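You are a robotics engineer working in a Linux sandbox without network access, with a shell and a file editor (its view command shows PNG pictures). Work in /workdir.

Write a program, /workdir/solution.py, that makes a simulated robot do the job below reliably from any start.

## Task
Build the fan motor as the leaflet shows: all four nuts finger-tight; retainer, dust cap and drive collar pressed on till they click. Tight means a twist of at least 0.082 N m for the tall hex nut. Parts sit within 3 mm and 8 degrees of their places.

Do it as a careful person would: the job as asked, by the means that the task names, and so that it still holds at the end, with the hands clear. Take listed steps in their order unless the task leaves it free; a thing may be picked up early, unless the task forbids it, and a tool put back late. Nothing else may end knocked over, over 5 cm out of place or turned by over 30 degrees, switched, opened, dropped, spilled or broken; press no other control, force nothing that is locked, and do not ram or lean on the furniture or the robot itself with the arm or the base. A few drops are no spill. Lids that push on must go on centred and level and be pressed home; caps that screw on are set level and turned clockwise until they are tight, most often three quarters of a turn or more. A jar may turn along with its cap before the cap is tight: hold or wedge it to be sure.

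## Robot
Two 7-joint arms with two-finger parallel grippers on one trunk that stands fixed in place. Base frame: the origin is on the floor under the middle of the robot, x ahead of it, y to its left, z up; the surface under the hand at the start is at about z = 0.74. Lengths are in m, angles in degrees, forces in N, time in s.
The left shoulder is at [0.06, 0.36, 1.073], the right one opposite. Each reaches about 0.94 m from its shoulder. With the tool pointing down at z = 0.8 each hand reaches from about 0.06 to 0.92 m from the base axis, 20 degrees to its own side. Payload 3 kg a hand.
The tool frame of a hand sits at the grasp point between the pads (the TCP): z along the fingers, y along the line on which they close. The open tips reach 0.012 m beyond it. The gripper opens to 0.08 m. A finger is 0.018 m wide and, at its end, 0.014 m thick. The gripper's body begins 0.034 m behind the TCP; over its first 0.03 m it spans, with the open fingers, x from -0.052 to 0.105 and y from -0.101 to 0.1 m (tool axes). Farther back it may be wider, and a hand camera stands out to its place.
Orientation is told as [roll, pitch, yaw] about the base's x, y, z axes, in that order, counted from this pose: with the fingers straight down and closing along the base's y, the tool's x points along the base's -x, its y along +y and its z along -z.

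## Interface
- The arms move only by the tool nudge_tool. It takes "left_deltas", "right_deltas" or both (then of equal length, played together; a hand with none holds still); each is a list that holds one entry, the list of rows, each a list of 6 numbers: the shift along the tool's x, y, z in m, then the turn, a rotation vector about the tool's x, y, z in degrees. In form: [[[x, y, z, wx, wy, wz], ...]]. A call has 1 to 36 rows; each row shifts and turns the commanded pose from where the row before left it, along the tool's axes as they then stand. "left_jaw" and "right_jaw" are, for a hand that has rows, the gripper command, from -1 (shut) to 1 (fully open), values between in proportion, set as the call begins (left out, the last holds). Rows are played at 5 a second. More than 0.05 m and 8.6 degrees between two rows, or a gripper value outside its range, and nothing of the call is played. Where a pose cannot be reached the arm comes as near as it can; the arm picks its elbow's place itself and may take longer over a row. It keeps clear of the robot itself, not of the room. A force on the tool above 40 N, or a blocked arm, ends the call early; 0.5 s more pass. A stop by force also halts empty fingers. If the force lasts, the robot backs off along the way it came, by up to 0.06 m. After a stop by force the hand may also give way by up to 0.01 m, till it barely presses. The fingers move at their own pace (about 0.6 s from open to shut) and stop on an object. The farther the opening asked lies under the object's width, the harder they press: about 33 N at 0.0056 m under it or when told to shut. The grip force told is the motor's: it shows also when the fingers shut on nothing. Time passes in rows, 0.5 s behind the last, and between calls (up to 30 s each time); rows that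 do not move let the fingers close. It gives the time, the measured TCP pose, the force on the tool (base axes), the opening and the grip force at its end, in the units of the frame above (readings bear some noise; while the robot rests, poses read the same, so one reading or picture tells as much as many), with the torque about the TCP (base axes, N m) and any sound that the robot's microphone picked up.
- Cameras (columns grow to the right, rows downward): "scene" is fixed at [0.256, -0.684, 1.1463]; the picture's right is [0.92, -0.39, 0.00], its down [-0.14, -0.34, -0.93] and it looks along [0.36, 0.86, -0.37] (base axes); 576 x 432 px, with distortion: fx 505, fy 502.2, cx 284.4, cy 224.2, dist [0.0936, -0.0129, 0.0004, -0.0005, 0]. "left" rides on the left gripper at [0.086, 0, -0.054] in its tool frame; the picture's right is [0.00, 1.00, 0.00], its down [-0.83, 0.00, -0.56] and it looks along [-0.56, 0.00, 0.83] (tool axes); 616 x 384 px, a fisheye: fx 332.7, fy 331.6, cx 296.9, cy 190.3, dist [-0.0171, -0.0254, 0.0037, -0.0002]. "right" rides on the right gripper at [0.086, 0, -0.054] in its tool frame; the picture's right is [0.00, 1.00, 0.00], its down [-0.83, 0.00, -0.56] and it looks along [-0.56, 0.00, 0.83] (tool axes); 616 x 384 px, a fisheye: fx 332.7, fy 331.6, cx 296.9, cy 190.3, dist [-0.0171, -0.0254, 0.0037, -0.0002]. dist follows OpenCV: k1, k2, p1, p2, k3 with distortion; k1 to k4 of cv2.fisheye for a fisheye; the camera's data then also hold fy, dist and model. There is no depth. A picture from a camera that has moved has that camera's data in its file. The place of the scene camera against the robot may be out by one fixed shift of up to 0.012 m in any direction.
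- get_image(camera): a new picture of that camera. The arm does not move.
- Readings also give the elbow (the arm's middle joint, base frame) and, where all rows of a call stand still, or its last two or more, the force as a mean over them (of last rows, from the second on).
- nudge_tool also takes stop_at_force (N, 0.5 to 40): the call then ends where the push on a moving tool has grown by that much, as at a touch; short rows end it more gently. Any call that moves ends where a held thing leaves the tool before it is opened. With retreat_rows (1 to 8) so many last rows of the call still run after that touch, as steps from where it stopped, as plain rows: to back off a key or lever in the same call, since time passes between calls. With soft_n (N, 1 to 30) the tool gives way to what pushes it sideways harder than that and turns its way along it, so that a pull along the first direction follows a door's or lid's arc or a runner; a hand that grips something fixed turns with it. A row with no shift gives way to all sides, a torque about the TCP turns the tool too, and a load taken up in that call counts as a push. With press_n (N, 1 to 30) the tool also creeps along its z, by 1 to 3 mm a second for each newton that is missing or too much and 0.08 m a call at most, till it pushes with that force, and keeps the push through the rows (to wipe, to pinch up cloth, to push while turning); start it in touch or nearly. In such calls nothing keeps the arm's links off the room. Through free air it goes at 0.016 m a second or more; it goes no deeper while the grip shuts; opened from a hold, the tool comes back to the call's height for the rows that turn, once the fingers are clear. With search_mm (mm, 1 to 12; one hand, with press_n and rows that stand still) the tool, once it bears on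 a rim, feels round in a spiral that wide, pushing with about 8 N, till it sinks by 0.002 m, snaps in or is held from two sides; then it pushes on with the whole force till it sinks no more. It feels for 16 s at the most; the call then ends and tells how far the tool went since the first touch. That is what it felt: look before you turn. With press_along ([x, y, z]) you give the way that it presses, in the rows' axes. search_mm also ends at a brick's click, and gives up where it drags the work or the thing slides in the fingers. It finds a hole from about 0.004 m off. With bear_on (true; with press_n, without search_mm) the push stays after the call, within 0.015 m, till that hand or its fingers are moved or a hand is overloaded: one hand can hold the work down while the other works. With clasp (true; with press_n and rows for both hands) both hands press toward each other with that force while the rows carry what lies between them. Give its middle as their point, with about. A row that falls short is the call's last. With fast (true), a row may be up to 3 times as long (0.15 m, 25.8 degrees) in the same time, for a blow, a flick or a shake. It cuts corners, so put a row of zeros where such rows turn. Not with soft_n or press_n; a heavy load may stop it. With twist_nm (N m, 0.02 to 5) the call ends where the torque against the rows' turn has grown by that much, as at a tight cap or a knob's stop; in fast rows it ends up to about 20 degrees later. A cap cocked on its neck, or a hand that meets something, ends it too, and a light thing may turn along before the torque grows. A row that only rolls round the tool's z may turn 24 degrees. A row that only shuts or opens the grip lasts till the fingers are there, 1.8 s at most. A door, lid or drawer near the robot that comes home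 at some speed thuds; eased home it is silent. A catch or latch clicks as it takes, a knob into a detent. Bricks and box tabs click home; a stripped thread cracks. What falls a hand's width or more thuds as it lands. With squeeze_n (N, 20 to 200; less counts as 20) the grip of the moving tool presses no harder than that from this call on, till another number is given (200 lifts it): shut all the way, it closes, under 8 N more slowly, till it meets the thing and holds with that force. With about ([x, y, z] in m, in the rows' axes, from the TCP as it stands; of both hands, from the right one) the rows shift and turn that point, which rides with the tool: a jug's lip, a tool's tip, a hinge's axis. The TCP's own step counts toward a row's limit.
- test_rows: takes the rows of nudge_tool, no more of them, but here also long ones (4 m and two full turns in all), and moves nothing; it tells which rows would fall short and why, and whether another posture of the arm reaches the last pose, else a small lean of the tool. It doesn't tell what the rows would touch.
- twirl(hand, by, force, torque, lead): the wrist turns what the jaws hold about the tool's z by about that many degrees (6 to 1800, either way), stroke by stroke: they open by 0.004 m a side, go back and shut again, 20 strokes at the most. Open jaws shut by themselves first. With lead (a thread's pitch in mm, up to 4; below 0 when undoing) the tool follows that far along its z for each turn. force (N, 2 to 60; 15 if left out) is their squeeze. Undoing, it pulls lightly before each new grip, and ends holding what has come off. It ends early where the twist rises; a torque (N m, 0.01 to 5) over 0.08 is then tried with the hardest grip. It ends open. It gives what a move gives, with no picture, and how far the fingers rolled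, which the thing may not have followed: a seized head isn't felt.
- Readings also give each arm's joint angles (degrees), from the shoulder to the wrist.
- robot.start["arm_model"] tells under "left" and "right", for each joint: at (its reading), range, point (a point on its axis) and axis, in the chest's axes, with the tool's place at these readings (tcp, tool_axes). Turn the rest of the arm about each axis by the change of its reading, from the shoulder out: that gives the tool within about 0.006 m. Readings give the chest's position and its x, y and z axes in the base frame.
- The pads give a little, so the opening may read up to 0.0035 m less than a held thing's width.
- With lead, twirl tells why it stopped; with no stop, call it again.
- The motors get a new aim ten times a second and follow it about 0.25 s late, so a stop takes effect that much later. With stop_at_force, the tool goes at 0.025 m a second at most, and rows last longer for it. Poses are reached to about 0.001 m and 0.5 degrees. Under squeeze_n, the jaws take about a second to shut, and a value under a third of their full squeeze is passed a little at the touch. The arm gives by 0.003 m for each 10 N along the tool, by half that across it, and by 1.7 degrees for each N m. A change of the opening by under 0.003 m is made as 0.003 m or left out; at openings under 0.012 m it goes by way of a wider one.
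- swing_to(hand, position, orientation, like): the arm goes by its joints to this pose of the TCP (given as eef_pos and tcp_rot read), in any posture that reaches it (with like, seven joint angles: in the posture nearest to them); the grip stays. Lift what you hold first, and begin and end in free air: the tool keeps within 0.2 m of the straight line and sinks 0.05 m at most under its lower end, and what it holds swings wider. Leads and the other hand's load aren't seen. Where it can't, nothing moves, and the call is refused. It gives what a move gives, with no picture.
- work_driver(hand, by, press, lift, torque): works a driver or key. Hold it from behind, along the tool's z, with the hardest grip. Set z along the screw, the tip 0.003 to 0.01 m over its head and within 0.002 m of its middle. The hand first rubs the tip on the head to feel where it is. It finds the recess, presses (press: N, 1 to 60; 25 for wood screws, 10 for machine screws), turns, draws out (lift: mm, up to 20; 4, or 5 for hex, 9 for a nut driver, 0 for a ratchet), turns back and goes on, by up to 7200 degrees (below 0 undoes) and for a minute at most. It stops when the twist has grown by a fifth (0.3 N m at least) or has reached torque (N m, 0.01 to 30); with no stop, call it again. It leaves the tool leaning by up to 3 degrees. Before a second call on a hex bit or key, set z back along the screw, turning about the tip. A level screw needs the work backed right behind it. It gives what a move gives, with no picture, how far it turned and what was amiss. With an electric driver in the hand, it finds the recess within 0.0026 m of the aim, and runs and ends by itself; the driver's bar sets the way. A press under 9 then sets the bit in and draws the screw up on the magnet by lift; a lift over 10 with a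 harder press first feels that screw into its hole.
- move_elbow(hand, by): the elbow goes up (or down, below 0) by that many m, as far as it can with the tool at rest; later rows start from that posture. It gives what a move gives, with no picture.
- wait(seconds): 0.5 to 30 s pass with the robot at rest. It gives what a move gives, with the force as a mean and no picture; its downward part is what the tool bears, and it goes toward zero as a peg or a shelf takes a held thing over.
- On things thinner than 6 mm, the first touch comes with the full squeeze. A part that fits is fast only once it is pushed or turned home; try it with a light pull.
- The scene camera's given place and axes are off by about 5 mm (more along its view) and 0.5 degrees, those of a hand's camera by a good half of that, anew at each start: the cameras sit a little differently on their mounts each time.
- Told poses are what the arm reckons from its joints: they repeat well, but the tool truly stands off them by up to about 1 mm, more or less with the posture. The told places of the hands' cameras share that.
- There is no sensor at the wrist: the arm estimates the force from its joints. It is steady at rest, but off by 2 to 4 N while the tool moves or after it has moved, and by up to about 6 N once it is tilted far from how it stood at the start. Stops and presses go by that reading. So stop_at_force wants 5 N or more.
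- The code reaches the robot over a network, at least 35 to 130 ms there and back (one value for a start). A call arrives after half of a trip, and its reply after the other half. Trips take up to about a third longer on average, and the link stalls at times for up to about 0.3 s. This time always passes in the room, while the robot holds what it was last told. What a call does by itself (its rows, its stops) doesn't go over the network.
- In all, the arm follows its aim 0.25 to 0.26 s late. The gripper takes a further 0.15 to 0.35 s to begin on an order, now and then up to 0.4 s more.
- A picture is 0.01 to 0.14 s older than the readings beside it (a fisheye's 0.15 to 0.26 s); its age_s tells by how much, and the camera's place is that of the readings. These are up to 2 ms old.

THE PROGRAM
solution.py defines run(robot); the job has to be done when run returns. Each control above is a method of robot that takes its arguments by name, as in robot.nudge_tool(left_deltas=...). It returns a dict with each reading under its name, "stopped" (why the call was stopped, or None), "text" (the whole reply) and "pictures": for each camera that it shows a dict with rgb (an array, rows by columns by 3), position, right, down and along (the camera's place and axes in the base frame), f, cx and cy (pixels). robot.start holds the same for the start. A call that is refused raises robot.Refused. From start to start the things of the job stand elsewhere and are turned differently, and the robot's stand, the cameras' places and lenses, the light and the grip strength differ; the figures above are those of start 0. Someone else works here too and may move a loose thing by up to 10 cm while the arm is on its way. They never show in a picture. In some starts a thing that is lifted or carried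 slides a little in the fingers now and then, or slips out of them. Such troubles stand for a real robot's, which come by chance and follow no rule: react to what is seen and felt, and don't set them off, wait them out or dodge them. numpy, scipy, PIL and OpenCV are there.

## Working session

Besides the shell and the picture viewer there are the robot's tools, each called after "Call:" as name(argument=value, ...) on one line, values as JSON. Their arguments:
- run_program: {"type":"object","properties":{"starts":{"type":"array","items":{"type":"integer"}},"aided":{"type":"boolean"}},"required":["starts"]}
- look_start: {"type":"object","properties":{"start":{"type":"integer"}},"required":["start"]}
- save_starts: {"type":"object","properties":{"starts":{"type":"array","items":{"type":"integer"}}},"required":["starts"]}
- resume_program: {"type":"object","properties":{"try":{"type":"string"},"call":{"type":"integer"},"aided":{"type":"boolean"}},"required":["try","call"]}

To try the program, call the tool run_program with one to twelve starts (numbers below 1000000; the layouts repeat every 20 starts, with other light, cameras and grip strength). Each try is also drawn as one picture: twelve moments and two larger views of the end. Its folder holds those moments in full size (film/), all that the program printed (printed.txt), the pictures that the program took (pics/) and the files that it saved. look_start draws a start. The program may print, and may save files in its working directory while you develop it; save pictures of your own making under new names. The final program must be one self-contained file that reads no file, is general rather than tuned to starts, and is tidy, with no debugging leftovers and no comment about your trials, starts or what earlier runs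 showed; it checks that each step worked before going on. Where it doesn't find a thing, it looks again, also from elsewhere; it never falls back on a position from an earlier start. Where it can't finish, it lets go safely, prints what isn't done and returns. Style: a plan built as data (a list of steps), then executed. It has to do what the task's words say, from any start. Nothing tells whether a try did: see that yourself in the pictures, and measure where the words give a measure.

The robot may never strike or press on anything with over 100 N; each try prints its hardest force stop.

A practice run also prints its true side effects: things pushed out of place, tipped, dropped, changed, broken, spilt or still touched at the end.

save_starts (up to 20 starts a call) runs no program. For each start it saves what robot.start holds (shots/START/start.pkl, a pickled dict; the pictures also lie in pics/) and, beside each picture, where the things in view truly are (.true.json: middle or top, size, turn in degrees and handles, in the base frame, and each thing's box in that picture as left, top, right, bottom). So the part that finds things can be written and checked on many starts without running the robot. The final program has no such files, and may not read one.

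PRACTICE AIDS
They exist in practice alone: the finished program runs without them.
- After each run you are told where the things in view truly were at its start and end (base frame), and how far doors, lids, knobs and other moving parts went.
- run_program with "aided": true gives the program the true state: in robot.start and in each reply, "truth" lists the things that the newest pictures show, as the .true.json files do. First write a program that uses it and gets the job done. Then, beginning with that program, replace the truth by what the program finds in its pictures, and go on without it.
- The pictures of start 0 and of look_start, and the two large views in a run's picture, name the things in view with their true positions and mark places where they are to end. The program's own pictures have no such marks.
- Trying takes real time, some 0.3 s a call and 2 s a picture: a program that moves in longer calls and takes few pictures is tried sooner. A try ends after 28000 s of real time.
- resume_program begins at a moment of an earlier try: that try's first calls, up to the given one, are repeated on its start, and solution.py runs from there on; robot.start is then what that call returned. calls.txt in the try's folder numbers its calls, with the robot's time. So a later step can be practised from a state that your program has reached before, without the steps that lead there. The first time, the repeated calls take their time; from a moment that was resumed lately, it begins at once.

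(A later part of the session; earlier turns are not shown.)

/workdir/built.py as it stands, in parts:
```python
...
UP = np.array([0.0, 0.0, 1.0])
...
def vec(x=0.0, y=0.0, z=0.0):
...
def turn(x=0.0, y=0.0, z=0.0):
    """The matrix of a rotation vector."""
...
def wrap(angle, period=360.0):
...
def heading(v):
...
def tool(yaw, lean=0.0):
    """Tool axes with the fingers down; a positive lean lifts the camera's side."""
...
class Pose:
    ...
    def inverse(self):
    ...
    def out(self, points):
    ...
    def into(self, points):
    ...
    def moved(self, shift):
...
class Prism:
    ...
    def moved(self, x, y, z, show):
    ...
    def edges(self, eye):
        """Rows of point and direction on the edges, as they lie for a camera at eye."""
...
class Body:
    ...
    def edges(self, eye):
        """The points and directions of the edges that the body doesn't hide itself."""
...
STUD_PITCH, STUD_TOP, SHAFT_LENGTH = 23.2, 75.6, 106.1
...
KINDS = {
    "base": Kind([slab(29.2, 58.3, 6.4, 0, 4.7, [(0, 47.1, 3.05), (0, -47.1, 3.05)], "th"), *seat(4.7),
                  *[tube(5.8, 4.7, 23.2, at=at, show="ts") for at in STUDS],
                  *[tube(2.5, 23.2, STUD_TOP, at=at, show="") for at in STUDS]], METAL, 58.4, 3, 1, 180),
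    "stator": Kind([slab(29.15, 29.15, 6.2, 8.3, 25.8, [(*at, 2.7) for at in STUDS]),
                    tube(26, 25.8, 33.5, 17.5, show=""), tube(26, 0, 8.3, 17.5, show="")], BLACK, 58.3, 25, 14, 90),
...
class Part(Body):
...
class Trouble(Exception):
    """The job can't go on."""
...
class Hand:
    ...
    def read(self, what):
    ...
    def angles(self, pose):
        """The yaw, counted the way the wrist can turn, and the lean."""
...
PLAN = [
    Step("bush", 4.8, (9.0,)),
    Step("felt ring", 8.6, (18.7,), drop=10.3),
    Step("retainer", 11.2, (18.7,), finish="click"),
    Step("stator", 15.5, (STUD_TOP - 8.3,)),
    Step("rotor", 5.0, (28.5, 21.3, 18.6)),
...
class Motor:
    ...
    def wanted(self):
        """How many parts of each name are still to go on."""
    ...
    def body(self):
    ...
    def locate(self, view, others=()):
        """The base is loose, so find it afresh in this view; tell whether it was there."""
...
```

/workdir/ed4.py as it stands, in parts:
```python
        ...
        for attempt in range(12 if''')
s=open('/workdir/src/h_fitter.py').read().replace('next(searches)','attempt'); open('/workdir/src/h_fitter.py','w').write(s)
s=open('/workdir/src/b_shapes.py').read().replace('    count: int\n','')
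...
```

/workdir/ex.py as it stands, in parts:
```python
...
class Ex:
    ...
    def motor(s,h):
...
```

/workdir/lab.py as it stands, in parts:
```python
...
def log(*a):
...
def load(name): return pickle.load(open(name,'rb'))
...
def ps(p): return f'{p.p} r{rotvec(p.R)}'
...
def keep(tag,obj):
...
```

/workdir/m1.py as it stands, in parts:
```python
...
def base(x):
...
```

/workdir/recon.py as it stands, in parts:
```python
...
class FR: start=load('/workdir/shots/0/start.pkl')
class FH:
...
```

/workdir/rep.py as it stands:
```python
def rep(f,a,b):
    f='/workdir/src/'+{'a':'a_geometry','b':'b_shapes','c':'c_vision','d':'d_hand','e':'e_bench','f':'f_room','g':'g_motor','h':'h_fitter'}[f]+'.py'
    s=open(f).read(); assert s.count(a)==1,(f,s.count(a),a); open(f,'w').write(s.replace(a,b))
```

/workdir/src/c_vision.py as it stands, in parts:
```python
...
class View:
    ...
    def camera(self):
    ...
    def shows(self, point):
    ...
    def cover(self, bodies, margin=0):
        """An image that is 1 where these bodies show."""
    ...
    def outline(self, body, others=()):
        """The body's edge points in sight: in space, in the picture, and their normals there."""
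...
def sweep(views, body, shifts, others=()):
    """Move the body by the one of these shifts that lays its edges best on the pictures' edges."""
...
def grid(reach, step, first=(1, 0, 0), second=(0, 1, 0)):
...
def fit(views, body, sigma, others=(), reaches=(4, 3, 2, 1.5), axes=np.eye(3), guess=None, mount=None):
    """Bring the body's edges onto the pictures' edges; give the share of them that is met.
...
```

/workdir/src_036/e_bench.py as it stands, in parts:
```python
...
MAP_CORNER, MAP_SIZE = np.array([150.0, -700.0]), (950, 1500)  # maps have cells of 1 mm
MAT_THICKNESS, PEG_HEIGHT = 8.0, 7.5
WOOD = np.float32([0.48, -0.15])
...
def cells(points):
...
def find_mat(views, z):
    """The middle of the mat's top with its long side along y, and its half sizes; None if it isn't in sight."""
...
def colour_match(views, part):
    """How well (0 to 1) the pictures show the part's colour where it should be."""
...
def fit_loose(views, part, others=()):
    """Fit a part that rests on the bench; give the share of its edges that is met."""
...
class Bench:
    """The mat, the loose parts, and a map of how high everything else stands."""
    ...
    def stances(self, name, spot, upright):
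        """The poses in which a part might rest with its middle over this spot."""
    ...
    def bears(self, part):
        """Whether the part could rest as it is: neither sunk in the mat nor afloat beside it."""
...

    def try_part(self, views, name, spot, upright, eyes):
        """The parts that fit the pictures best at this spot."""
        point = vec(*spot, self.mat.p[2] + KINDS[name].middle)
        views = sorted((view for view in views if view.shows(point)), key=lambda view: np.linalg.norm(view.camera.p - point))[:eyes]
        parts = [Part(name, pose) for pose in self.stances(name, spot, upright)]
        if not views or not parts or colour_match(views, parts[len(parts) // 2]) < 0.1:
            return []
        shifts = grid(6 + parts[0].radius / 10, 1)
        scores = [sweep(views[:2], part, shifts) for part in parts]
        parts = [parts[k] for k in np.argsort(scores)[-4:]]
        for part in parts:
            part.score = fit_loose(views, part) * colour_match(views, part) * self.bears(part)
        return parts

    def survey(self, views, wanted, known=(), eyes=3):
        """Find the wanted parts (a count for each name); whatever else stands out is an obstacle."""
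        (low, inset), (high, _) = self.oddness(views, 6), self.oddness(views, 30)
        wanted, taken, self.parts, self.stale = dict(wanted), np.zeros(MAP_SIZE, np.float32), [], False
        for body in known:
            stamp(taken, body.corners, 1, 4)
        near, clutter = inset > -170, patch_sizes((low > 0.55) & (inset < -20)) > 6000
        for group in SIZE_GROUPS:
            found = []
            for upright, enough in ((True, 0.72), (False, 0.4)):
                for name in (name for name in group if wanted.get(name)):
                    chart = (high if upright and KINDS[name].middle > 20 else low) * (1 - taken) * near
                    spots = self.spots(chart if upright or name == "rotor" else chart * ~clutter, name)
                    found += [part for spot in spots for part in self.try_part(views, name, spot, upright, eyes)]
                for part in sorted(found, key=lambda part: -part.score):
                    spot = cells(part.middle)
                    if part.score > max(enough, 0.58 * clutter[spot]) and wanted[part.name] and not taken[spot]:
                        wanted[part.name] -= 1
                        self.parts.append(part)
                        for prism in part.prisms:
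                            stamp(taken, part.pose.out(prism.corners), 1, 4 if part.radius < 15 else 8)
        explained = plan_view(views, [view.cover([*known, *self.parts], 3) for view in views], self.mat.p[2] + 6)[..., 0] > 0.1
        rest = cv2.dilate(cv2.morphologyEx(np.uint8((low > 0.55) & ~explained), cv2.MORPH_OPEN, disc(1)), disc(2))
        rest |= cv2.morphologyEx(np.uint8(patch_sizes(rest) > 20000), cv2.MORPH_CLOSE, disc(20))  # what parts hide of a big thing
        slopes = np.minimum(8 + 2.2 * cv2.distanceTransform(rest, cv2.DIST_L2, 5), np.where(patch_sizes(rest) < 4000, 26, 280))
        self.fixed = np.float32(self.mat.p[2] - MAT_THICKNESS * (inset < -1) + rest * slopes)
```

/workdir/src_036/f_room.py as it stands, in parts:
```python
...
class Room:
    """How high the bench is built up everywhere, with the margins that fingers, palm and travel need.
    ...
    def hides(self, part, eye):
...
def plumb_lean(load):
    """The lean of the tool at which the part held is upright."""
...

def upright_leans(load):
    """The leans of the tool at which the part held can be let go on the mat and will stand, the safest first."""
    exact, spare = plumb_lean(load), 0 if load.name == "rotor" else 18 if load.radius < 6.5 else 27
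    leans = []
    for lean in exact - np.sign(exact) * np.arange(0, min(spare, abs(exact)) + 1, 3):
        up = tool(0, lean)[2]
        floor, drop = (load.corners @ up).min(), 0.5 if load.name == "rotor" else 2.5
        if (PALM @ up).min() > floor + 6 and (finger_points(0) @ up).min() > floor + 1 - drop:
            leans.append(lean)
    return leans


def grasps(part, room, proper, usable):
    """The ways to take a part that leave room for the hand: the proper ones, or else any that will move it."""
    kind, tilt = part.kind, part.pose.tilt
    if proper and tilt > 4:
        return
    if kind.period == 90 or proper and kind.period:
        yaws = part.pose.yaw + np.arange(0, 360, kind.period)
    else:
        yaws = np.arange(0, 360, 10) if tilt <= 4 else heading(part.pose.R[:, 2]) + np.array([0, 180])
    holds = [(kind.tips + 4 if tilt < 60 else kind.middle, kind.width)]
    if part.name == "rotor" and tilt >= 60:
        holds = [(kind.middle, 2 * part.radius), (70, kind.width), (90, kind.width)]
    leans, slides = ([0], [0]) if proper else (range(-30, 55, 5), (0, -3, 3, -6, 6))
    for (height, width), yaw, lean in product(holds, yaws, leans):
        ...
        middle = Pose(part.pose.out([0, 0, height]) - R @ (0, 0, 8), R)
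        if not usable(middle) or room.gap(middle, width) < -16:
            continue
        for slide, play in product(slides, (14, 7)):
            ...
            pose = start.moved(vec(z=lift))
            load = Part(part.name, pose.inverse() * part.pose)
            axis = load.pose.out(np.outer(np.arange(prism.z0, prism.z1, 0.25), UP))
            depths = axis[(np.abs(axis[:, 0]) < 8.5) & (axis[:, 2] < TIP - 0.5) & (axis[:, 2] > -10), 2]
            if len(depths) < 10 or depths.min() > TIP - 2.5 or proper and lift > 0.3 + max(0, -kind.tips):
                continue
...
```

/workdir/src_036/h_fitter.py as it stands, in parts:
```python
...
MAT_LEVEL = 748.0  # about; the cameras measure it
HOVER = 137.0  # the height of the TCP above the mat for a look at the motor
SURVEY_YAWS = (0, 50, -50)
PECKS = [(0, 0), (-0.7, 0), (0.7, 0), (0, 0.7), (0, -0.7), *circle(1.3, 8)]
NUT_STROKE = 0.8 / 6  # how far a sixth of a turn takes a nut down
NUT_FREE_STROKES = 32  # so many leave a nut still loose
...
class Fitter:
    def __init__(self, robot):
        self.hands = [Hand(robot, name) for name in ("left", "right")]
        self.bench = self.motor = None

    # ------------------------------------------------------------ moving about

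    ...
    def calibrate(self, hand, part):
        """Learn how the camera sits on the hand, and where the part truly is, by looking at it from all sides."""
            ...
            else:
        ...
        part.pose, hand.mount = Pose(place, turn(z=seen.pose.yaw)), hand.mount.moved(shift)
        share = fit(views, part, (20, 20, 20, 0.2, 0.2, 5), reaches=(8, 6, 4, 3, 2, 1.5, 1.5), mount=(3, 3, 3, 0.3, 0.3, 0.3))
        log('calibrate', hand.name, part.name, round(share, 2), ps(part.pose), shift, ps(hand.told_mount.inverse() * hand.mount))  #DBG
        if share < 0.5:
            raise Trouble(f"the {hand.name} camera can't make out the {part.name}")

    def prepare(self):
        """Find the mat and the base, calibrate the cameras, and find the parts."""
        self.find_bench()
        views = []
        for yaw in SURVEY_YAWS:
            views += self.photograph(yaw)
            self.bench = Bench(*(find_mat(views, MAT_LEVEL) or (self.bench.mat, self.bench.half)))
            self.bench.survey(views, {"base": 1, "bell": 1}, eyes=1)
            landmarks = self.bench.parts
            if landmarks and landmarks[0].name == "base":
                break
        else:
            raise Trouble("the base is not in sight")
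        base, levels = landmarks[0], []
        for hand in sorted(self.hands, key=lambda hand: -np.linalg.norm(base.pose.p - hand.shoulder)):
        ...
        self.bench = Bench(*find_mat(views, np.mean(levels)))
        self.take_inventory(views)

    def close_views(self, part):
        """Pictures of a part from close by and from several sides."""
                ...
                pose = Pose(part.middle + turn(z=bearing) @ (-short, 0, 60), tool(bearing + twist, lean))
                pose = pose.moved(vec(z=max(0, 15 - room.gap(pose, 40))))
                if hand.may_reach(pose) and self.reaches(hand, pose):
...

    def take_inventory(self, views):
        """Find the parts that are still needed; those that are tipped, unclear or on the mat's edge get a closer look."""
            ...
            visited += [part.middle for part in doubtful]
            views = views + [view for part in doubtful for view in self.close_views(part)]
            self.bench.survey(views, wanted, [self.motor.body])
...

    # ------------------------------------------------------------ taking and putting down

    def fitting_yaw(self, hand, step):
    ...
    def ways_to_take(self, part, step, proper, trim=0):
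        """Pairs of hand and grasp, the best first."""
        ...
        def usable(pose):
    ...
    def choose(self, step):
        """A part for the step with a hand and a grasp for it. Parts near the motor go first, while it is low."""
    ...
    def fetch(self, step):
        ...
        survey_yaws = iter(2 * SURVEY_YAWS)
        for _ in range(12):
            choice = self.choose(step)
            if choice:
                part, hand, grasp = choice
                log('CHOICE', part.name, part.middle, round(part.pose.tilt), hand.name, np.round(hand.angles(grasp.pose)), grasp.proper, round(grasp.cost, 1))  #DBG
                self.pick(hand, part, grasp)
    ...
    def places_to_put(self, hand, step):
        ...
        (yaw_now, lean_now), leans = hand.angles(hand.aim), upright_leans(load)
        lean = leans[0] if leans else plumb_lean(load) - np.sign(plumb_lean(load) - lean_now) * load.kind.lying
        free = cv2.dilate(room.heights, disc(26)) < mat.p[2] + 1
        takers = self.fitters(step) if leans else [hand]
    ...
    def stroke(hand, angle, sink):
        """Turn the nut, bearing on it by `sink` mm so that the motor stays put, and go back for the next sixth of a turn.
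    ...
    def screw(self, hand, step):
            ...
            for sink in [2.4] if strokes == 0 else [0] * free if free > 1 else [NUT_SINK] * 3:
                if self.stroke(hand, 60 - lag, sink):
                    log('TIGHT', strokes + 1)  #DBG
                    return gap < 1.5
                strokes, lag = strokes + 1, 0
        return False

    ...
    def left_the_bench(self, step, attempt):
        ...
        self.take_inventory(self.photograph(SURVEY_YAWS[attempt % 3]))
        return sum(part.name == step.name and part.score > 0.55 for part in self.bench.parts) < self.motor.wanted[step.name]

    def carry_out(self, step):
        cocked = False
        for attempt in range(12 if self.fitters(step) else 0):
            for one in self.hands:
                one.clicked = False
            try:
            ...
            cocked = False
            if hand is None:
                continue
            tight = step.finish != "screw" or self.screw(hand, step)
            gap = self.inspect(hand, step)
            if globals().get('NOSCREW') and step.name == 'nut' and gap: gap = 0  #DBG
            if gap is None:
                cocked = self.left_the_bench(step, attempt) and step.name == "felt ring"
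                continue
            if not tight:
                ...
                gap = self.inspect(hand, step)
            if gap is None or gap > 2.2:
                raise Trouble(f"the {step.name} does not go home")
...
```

```bash
cd /workdir; cat > ed6.py <<'E'
from rep import rep
def between(f,a,b):
    s=open('/workdir/src/'+f).read(); return s[s.index(a):s.index(b)]
# ---- one level for both cameras
rep('e','MAT_THICKNESS, PEG_HEIGHT = 8.0, 7.5','MAT_THICKNESS, PEG_HEIGHT = 8.0, 7.8')
rep('h','''SURVEY_YAWS = (0, 50, -50)
''','''SURVEY_YAWS = (0, 50, -50)
MOUNT_PLAY = (3, 3, 3, 0.3, 0.3, 0.3)  # how far a hand's camera may be off its told place
''')
rep('h','mount=(3, 3, 3, 0.3, 0.3, 0.3))','mount=MOUNT_PLAY)')
rep('h','''            raise Trouble(f"the {hand.name} camera can't make out the {part.name}")
''','''            raise Trouble(f"the {hand.name} camera can't make out the {part.name}")
        return views, Part(part.name, part.pose)

    @staticmethod
    def agree_on_level(calibrations):
        """The level of the mat. A camera's height is the weakest part of its calibration, so both are set to that level."""
        lifts = [PEG_HEIGHT * (part.pose.p[2] > MAT_LEVEL + PEG_HEIGHT / 2) for _, part in calibrations]
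        level = np.median([MAT_LEVEL, *(part.pose.p[2] - lift for (_, part), lift in zip(calibrations, lifts))])
        for (views, part), lift in zip(calibrations, lifts):
            resting = Pose([*part.pose.p[:2], level + lift], part.pose.R)
            fit(views, part, (20, 20, 0.005, 0.2, 0.2, 5), guess=resting, mount=MOUNT_PLAY)
            log('level', level, ps(part.pose), ps(views[0].hand.told_mount.inverse() * views[0].hand.mount))  #DBG
        return level
''')
rep('h',between('h_fitter.py','        base, levels = landmarks[0], []','        self.take_inventory(views)\n\n    def close_views'),'''        base, calibrations = landmarks[0], []
        for hand in sorted(self.hands, key=lambda hand: -np.linalg.norm(base.pose.p - hand.shoulder)):
            near = np.linalg.norm((base.pose.p - hand.shoulder)[:2]) < 760
            calibrations.append(self.calibrate(hand, base if near else landmarks[-1]))
        level = self.agree_on_level(calibrations)
        self.motor = Motor(Pose([*base.pose.p[:2], level], turn(z=wrap(base.pose.yaw, 180))))
        self.bench = Bench(*find_mat(views, level))
''')
# ---- nuts
rep('h','''                if self.stroke(hand, 60 - lag, sink):
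                    log('TIGHT', strokes + 1)  #DBG
                    return gap < 1.5
                strokes, lag = strokes + 1, 0
''','''                tight, strokes, lag = self.stroke(hand, 60 - lag, sink), strokes + 1, 0
                if tight: log('TIGHT', strokes)  #DBG
                if tight and gap < HOME_GAP:
                    return True
                if tight:  # it caught on something on its way down, so look at it again
                    break
''')
rep('h','''SURVEY_YAWS = (0, 50, -50)
''','''HOME_GAP = 2.8  # how far above its seat a part may seem to be
SURVEY_YAWS = (0, 50, -50)
''')
rep('h','if gap is None or gap > 2.2:','if gap is None or gap > HOME_GAP:')
# ---- lying parts by their ends
rep('f',between('f_room.py','def upright_leans(load):','    exact, spare'),'''def held_by_ends(load):
    return abs(load.pose.R[1, 2]) > 0.7


def upright_leans(load):
    """The leans of the tool at which the part held can be let go on the mat and will stand, the safest first."""
    if held_by_ends(load):
        return []
''')
rep('f',between('f_room.py','def grasps(part','        if not usable(middle)'),'''def pinches(part, proper):
    """The places to pinch a part: each a point, the width there, a yaw of the tool, and a line for the pads to cover."""
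    kind, tilt, along = part.kind, part.pose.tilt, heading(part.pose.R[:, 2])
    if kind.period == 90 or proper and kind.period:
        yaws = part.pose.yaw + np.arange(0, 360, kind.period)
    else:
        yaws = np.arange(0, 360, 10) if tilt <= 4 else along + np.array([0, 180])
    holds = [(kind.tips + 4 if tilt < 60 else kind.middle, kind.width)]
    if part.name == "rotor" and tilt >= 60:
        holds = [(kind.middle, 2 * part.radius), (70, kind.width), (90, kind.width)]
    for (height, width), yaw in product(holds, yaws):
        prism = next(prism for prism in part.prisms[::-1] if abs(2 * prism.limits.min() - width) < 1)
        yield part.pose.out([0, 0, height]), width, yaw, part.pose.out(np.outer(np.arange(prism.z0, prism.z1, 0.25), UP))
    if part.name != "rotor" and kind.lying and tilt >= 60:  # by its ends
        face = part.middle + np.outer(np.arange(1 - kind.width / 2, kind.width / 2 - 1, 0.25), UP)
        for yaw in along + np.array([-90, 90]):
            yield part.middle, part.prisms[0].z1 - part.prisms[0].z0, yaw, face


def grasps(part, room, proper, usable):
    """The ways to take a part that leave room for the hand: the proper ones, or else any that will move it."""
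    kind, tilt = part.kind, part.pose.tilt
    if proper and tilt > 4:
        return
    leans, slides = ([0], [0]) if proper else (range(-30, 55, 5), (0, -3, 3, -6, 6))
    for (point, width, yaw, line), lean in product(pinches(part, proper), leans):
        R = tool(yaw, lean)
        middle = Pose(point - R @ (0, 0, 8), R)
''')
rep('f','''            load = Part(part.name, pose.inverse() * part.pose)
            axis = load.pose.out(np.outer(np.arange(prism.z0, prism.z1, 0.25), UP))
''','''            load, axis = Part(part.name, pose.inverse() * part.pose), pose.into(line)
''')
rep('h','''        lean = leans[0] if leans else plumb_lean(load) - np.sign(plumb_lean(load) - lean_now) * load.kind.lying
''','''        flat = lean_now if held_by_ends(load) else plumb_lean(load) - np.sign(plumb_lean(load) - lean_now) * load.kind.lying
        lean = leans[0] if leans else flat
''')
# ---- parts on the motor
rep('e',between('e_bench.py','    def try_part(self','    def survey(self'),'''    def try_part(self, views, name, spot, upright, eyes, lift=0.0, others=()):
        """The parts that fit the pictures best at this spot, on something of this lift."""
        point = vec(*spot, self.mat.p[2] + lift + KINDS[name].middle)
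        views = [view for view in views if view.shows(point) and not any(body.hides(point[None], view.camera.p)[0] for body in others)]
        views = sorted(views, key=lambda view: np.linalg.norm(view.camera.p - point))[:eyes]
        parts = [Part(name, pose.moved(lift * UP)) for pose in self.stances(name, spot, upright)]
        if not views or not parts or colour_match(views, parts[len(parts) // 2]) < 0.1:
            return []
        shifts = grid(6 + parts[0].radius / 10, 1)
        scores = [sweep(views[:2], part, shifts, others) for part in parts]
        parts = [parts[k] for k in np.argsort(scores)[-4:]]
        for part in parts:
            part.score = fit_loose(views, part, others) * colour_match(views, part) * self.bears(part)
        return parts

    def search_on(self, motor, views, name):
        """Look for a part that has fallen onto the motor, or right beside it."""
        heights, found = Room(np.full_like(self.fixed, self.mat.p[2]), [motor]).heights, []
        for spot in motor.pose.out([(x, y, 0) for x in range(-36, 37, 9) for y in range(-63, 64, 9)]):
            lift = heights[cells(spot)] - self.mat.p[2]
            for upright in (True, False) if lift < STUD_TOP - 2 else ():
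                found += self.try_part(views, name, spot[:2], upright, 3, lift, [motor])
        found = [part for part in found if heights[cells(part.middle)] < part.middle[2]]
        log('on motor', name, [(round(p.score, 2), motor.pose.into(p.middle).round().tolist(), round(p.pose.tilt)) for p in sorted(found, key=lambda p: -p.score)[:12:3]])  #DBG
        self.parts += sorted((part for part in found if part.score > 0.6), key=lambda part: part.score)[-1:]

''')
rep('h',between('h_fitter.py','    def close_views(self','                pose = pose.moved(vec(z=max(0, 15'),'''    def close_views(self, point):
        """Pictures of a place from close by and from several sides."""
        hand, room, views = min(self.hands, key=lambda hand: np.linalg.norm(point - hand.shoulder)), self.room(), []
        bearing = heading(point - hand.shoulder)
        for twist in (-70, 0, 70):
            for lean, short in ((0, 0), (-25, 40), (-30, 90)):
                pose = Pose(point + turn(z=bearing) @ (-short, 0, 60), tool(bearing + twist, lean))
''')
rep('h','self.close_views(part)]','self.close_views(part.middle)]')
rep('h','''    # ------------------------------------------------------------ taking and putting down
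''','''    def short_of(self, step):
        """Whether fewer parts of the step's kind are known than are still needed."""
        return sum(part.name == step.name and part.score > 0.55 for part in self.bench.parts) < self.motor.wanted[step.name]

    def search_motor(self, step):
        views = [view for y in (-44, 44) for view in self.close_views(self.motor.pose.out([0, y, 20]))]
        self.bench.search_on(self.motor.body, views, step.name)
        keep('onmotor', (views, self.bench, self.motor))  #DBG

    # ------------------------------------------------------------ taking and putting down
''')
rep('h','''        self.bench = self.motor = None
''','''        self.bench = self.motor = None
        self.strays = set()  # the names of the parts that have gone missing on their way
''')
rep('h','''        for _ in range(12):
            choice = self.choose(step)
''','''        for _ in range(12):
            if step.name in self.strays and self.short_of(step):
                self.search_motor(step)
            choice = self.choose(step)
''')
rep('h','''        return sum(part.name == step.name and part.score > 0.55 for part in self.bench.parts) < self.motor.wanted[step.name]

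    def carry_out''','''        self.strays.add(step.name)
        return self.short_of(step)

    def carry_out''')
rep('h','''            cocked = False
            if hand is None:
                continue
''','''            if hand is None:
                cocked = False
                continue
''')
rep('h','and step.name == "felt ring"\n                continue','and step.name == "felt ring" and not cocked\n                continue')
E
python ed6.py && cat > t30.py <<'E'
from recon import *
import __main__; __main__.FH=FH
lab.log=lambda *a:print(*a)
hands,V,M,B=load('v/036_start76.pkl'); L=list(V.values())
cal=[(L[17:24],Part('base',Pose([637,49.43,748.18],turn(z=-.3)))),(L[24:31],Part('base',Pose([638.07,50.1,750.04])))]
level=Fitter.agree_on_level(cal); print([round(fit(v,p,(.01,)*6,reaches=(1.5,)),2) for v,p in cal])
B.mat.p[2]=M.floor=M.pose.p[2]=level
vs=[v for n,v in V.items() if 1557<n<=1662]
B.survey(vs,M.wanted,[M.body]); print([(p.name,p.middle.round(1).tolist(),round(p.pose.tilt),round(p.score,2)) for p in B.parts])
F=Fitter(FR); F.bench=B; F.motor=M
def ways(p,step):
    for trim,proper in product((0,2),(True,False)):
        w=F.ways_to_take(p,step,proper,trim); print(trim,proper,len(w),[(h.name[0],np.round(h.angles(g.pose)).tolist(),round(float(g.cost),1),(g.pose.p-p.middle).round().tolist(),g.opening) for h,g in w[:3]])
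ways([p for p in B.parts if p.name=='nut'][0],PLAN[15])
B.parts=[]; t=time.time(); B.search_on(M.body,[V[n] for n in(1634,1640,1646)],'nut'); print(time.time()-t)
hands,V,M,B=load('v/036_start73.pkl'); M.built=PLAN[:10]; M.floor=M.pose.p[2]=B.mat.p[2]=748.03
vs=[V[n] for n in(1056,1062,1069)]; M.locate(vs[2]); B.fixed[:]=748; F.bench=B; F.motor=M
for name in('nut','spacer','bush','washer','felt ring','retainer','cap','collar','sleeve'):
    B.parts=[]; t=time.time(); B.search_on(M.body,vs,name); print(round(time.time()-t),end=' ')
ways(B.parts[0],PLAN[10])
E
python t30.py 2>&1 | cut -c1-260
```

```text
level 748.18 [637.    49.43 748.18] r[-0.07  0.04 -0.3 ] [-0.8  -1.01 -3.95] r[0.04 0.17 0.38]
level 748.18 [638.13  50.06 748.18] r[-0.02 -0.15 -0.03] [ 1.77 -1.67  1.99] r[-0.26  0.23 -0.01]
[0.86, 0.69]
[('cap', [661.6, -333.0, 753.0], 3, np.float64(0.67)), ('collar', [728.7, -303.1, 753.2], 0, np.float64(0.92)), ('felt ring', [504.8, 427.2, 752.7], 0, np.float64(0.8)), ('bush', [441.8, 220.2, 755.2], 0, np.float64(0.91)), ('nut', [607.6, -15.7, 754.3], 90, n
0 True 0 []
0 False 0 []
2 True 0 []
2 False 6 [('r', [82.0, -25.0], 70.8, [-0.0, -3.0, 13.0], 28.0), ('r', [82.0, -25.0], 71.2, [-1.0, -9.0, 9.0], 28.0), ('r', [82.0, -25.0], 73.9, [0.0, 3.0, 16.0], 28.0)]
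on motor nut [(np.float64(0.86), [23.0, 47.0, 11.0], 90), (np.float64(0.79), [-29.0, -65.0, 6.0], 90), (np.float64(0.77), [18.0, 10.0, 72.0], 90), (np.float64(0.75), [-29.0, -65.0, 6.0], 90)]
43.34688949584961
motor 0.83 [586.13 -52.89 748.03] 0.02
on motor nut [(np.float64(0.72), [-24.0, 41.0, 11.0], 90), (np.float64(0.69), [-20.0, -40.0, 11.0], 90), (np.float64(0.65), [-20.0, -40.0, 11.0], 90), (np.float64(0.59), [-24.0, 34.0, 11.0], 90)]
49 on motor spacer [(np.float64(0.8), [-23.0, 42.0, 12.0], 90), (np.float64(0.7), [-19.0, -42.0, 12.0], 90), (np.float64(0.6), [-24.0, 45.0, 12.0], 90), (np.float64(0.53), [11.0, 7.0, 56.0], 90)]
31 on motor bush []
1 on motor washer [(np.float64(0.25), [-8.0, 10.0, 59.0], 0), (np.float64(0.13), [-7.0, 17.0, 51.0], 0), (np.float64(0.11), [-11.0, -8.0, 59.0], 0), (np.float64(0.09), [-7.0, -12.0, 59.0], 0)]
2 on motor felt ring [(np.float64(0.52), [-19.0, 41.0, 9.0], 0), (np.float64(0.45), [10.0, 10.0, 53.0], 0), (np.float64(0.41), [-14.0, 3.0, 53.0], 0), (np.float64(0.39), [-6.0, 16.0, 53.0], 0)]
6 on motor retainer [(np.float64(0.44), [13.0, -5.0, 54.0], 0), (np.float64(0.4), [10.0, -20.0, 65.0], 0), (np.float64(0.38), [-5.0, -6.0, 64.0], 0), (np.float64(0.36), [-11.0, -46.0, 10.0], 0)]
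7 on motor cap []
1 on motor collar [(np.float64(0.27), [-15.0, 1.0, 54.0], 0), (np.float64(0.23), [13.0, 11.0, 54.0], 0), (np.float64(0.2), [16.0, 0.0, 54.0], 0), (np.float64(0.17), [-13.0, 14.0, 54.0], 0)]
3 on motor sleeve [(np.float64(0.85), [-24.0, 41.0, 11.0], 90), (np.float64(0.82), [-19.0, -41.0, 14.0], 0), (np.float64(0.75), [-22.0, 42.0, 11.0], 90), (np.float64(0.67), [-9.0, 47.0, 11.0], 90)]
31 0 True 0 []
0 False 0 []
2 True 0 []
2 False 0 []
```

```bash
cd /workdir; cat > ed7.py <<'E'
from rep import rep
rep('e','''        found = [part for part in found if heights[cells(part.middle)] < part.middle[2]]
''','''        found = [part for part in found if part.score > 0.55 and heights[cells(part.middle)] < part.middle[2]]
        for part in found:  # the motor has many edges of its own, so two clear views have to agree
            clear = [view for view in views if len(view.outline(part, [motor])[0]) > 0.75 * len(part.edges(view.camera.p)[0])]
            shares = [fit([view], part, [0.01] * 6, [motor], reaches=(1.5,)) * colour_match([view], part) for view in clear]
            part.score = sorted([0, 0, *shares])[-2]
''')
E
python ed7.py; sed -i 's/^level=Fitter.*/level=Fitter.agree_on_level(cal)/' t30.py; python t30.py 2>&1 | cut -c1-260 | sed 's/np.float64//g' | tail -17
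```

```text
2 False 6 [('r', [82.0, -25.0], 70.8, [-0.0, -3.0, 13.0], 28.0), ('r', [82.0, -25.0], 71.2, [-1.0, -9.0, 9.0], 28.0), ('r', [82.0, -25.0], 73.9, [0.0, 3.0, 16.0], 28.0)]
on motor nut [(0.83, [-29.0, -65.0, 6.0], 90), (0.76, [-29.0, -65.0, 6.0], 90), (0.73, [-29.0, -65.0, 6.0], 90), (0, [1.0, -11.0, 78.0], 90)]
40.14554524421692
motor 0.83 [586.13 -52.89 748.03] 0.02
on motor nut [(0.51, [7.0, 8.0, 55.0], 90), (0.36, [11.0, 2.0, 55.0], 90), (0.26, [-21.0, -39.0, 11.0], 0), ((0.24), [-18.0, -40.0, 11.0], 0)]
49 on motor spacer [((0.23), [13.0, 6.0, 56.0], 90), (0, [-23.0, 42.0, 12.0], 90), (0, [-24.0, 34.0, 12.0], 90)]
31 on motor bush []
1 on motor washer []
2 on motor felt ring []
6 on motor retainer []
8 on motor cap []
1 on motor collar []
4 on motor sleeve [(0.8, [-19.0, -41.0, 14.0], 0), (0.78, [-19.0, -41.0, 14.0], 0), ((0.16), [21.0, 15.0, 66.0], 90), (0, [-23.0, 41.0, 11.0], 90)]
38 0 True 0 []
0 False 0 []
2 True 0 []
2 False 0 []
```

```bash
cd /workdir && ls && wc -l src/*.py && cat t30.py
```

```text
__pycache__
build.py
built.py
data.py
dev.py
devsol.py
ed1.py
ed2.py
ed3.py
ed4.py
ed5.py
ed6.py
ed7.py
ex.py
fit.py
head.txt
lab.py
m1.py
m2.py
m3.py
m4.py
m5.py
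m6.py
m7.py
m8.py
m9.py
pics
recon.py
rep.py
runs
shots
sl.sh
solution.py
src
src_030
src_031
src_033
src_036
start0
t1.out
t1.py
t10.py
t11.py
t12.py
t13.py
t14.out
t14.py
t15.py
t16.py
t17.py
t18.py
t19.py
t2.py
t20.py
t21.py
t22.out
t22.py
t23.py
t24.py
t25.py
t26.py
t27.py
t28.py
t29.py
t3.py
t30.py
t4.py
t5.py
t6.py
t7.py
t8.py
t9.py
tl.sh
v
x.pkl
x.png
y.png
z.png
  182 src/a_geometry.py
   69 src/b_shapes.py
  155 src/c_vision.py
  171 src/d_hand.py
  216 src/e_bench.py
  133 src/f_room.py
  106 src/g_motor.py
  648 src/h_fitter.py
 1680 total
from recon import *
import __main__; __main__.FH=FH
lab.log=lambda *a:print(*a)
hands,V,M,B=load('v/036_start76.pkl'); L=list(V.values())
cal=[(L[17:24],Part('base',Pose([637,49.43,748.18],turn(z=-.3)))),(L[24:31],Part('base',Pose([638.07,50.1,750.04])))]
level=Fitter.agree_on_level(cal)
B.mat.p[2]=M.floor=M.pose.p[2]=level
vs=[v for n,v in V.items() if 1557<n<=1662]
B.survey(vs,M.wanted,[M.body]); print([(p.name,p.middle.round(1).tolist(),round(p.pose.tilt),round(p.score,2)) for p in B.parts])
F=Fitter(FR); F.bench=B; F.motor=M
def ways(p,step):
    for trim,proper in product((0,2),(True,False)):
        w=F.ways_to_take(p,step,proper,trim); print(trim,proper,len(w),[(h.name[0],np.round(h.angles(g.pose)).tolist(),round(float(g.cost),1),(g.pose.p-p.middle).round().tolist(),g.opening) for h,g in w[:3]])
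ways([p for p in B.parts if p.name=='nut'][0],PLAN[15])
B.parts=[]; t=time.time(); B.search_on(M.body,[V[n] for n in(1634,1640,1646)],'nut'); print(time.time()-t)
hands,V,M,B=load('v/036_start73.pkl'); M.built=PLAN[:10]; M.floor=M.pose.p[2]=B.mat.p[2]=748.03
vs=[V[n] for n in(1056,1062,1069)]; M.locate(vs[2]); B.fixed[:]=748; F.bench=B; F.motor=M
for name in('nut','spacer','bush','washer','felt ring','retainer','cap','collar','sleeve'):
    B.parts=[]; t=time.time(); B.search_on(M.body,vs,name); print(round(time.time()-t),end=' ')
ways(B.parts[0],PLAN[10])
```

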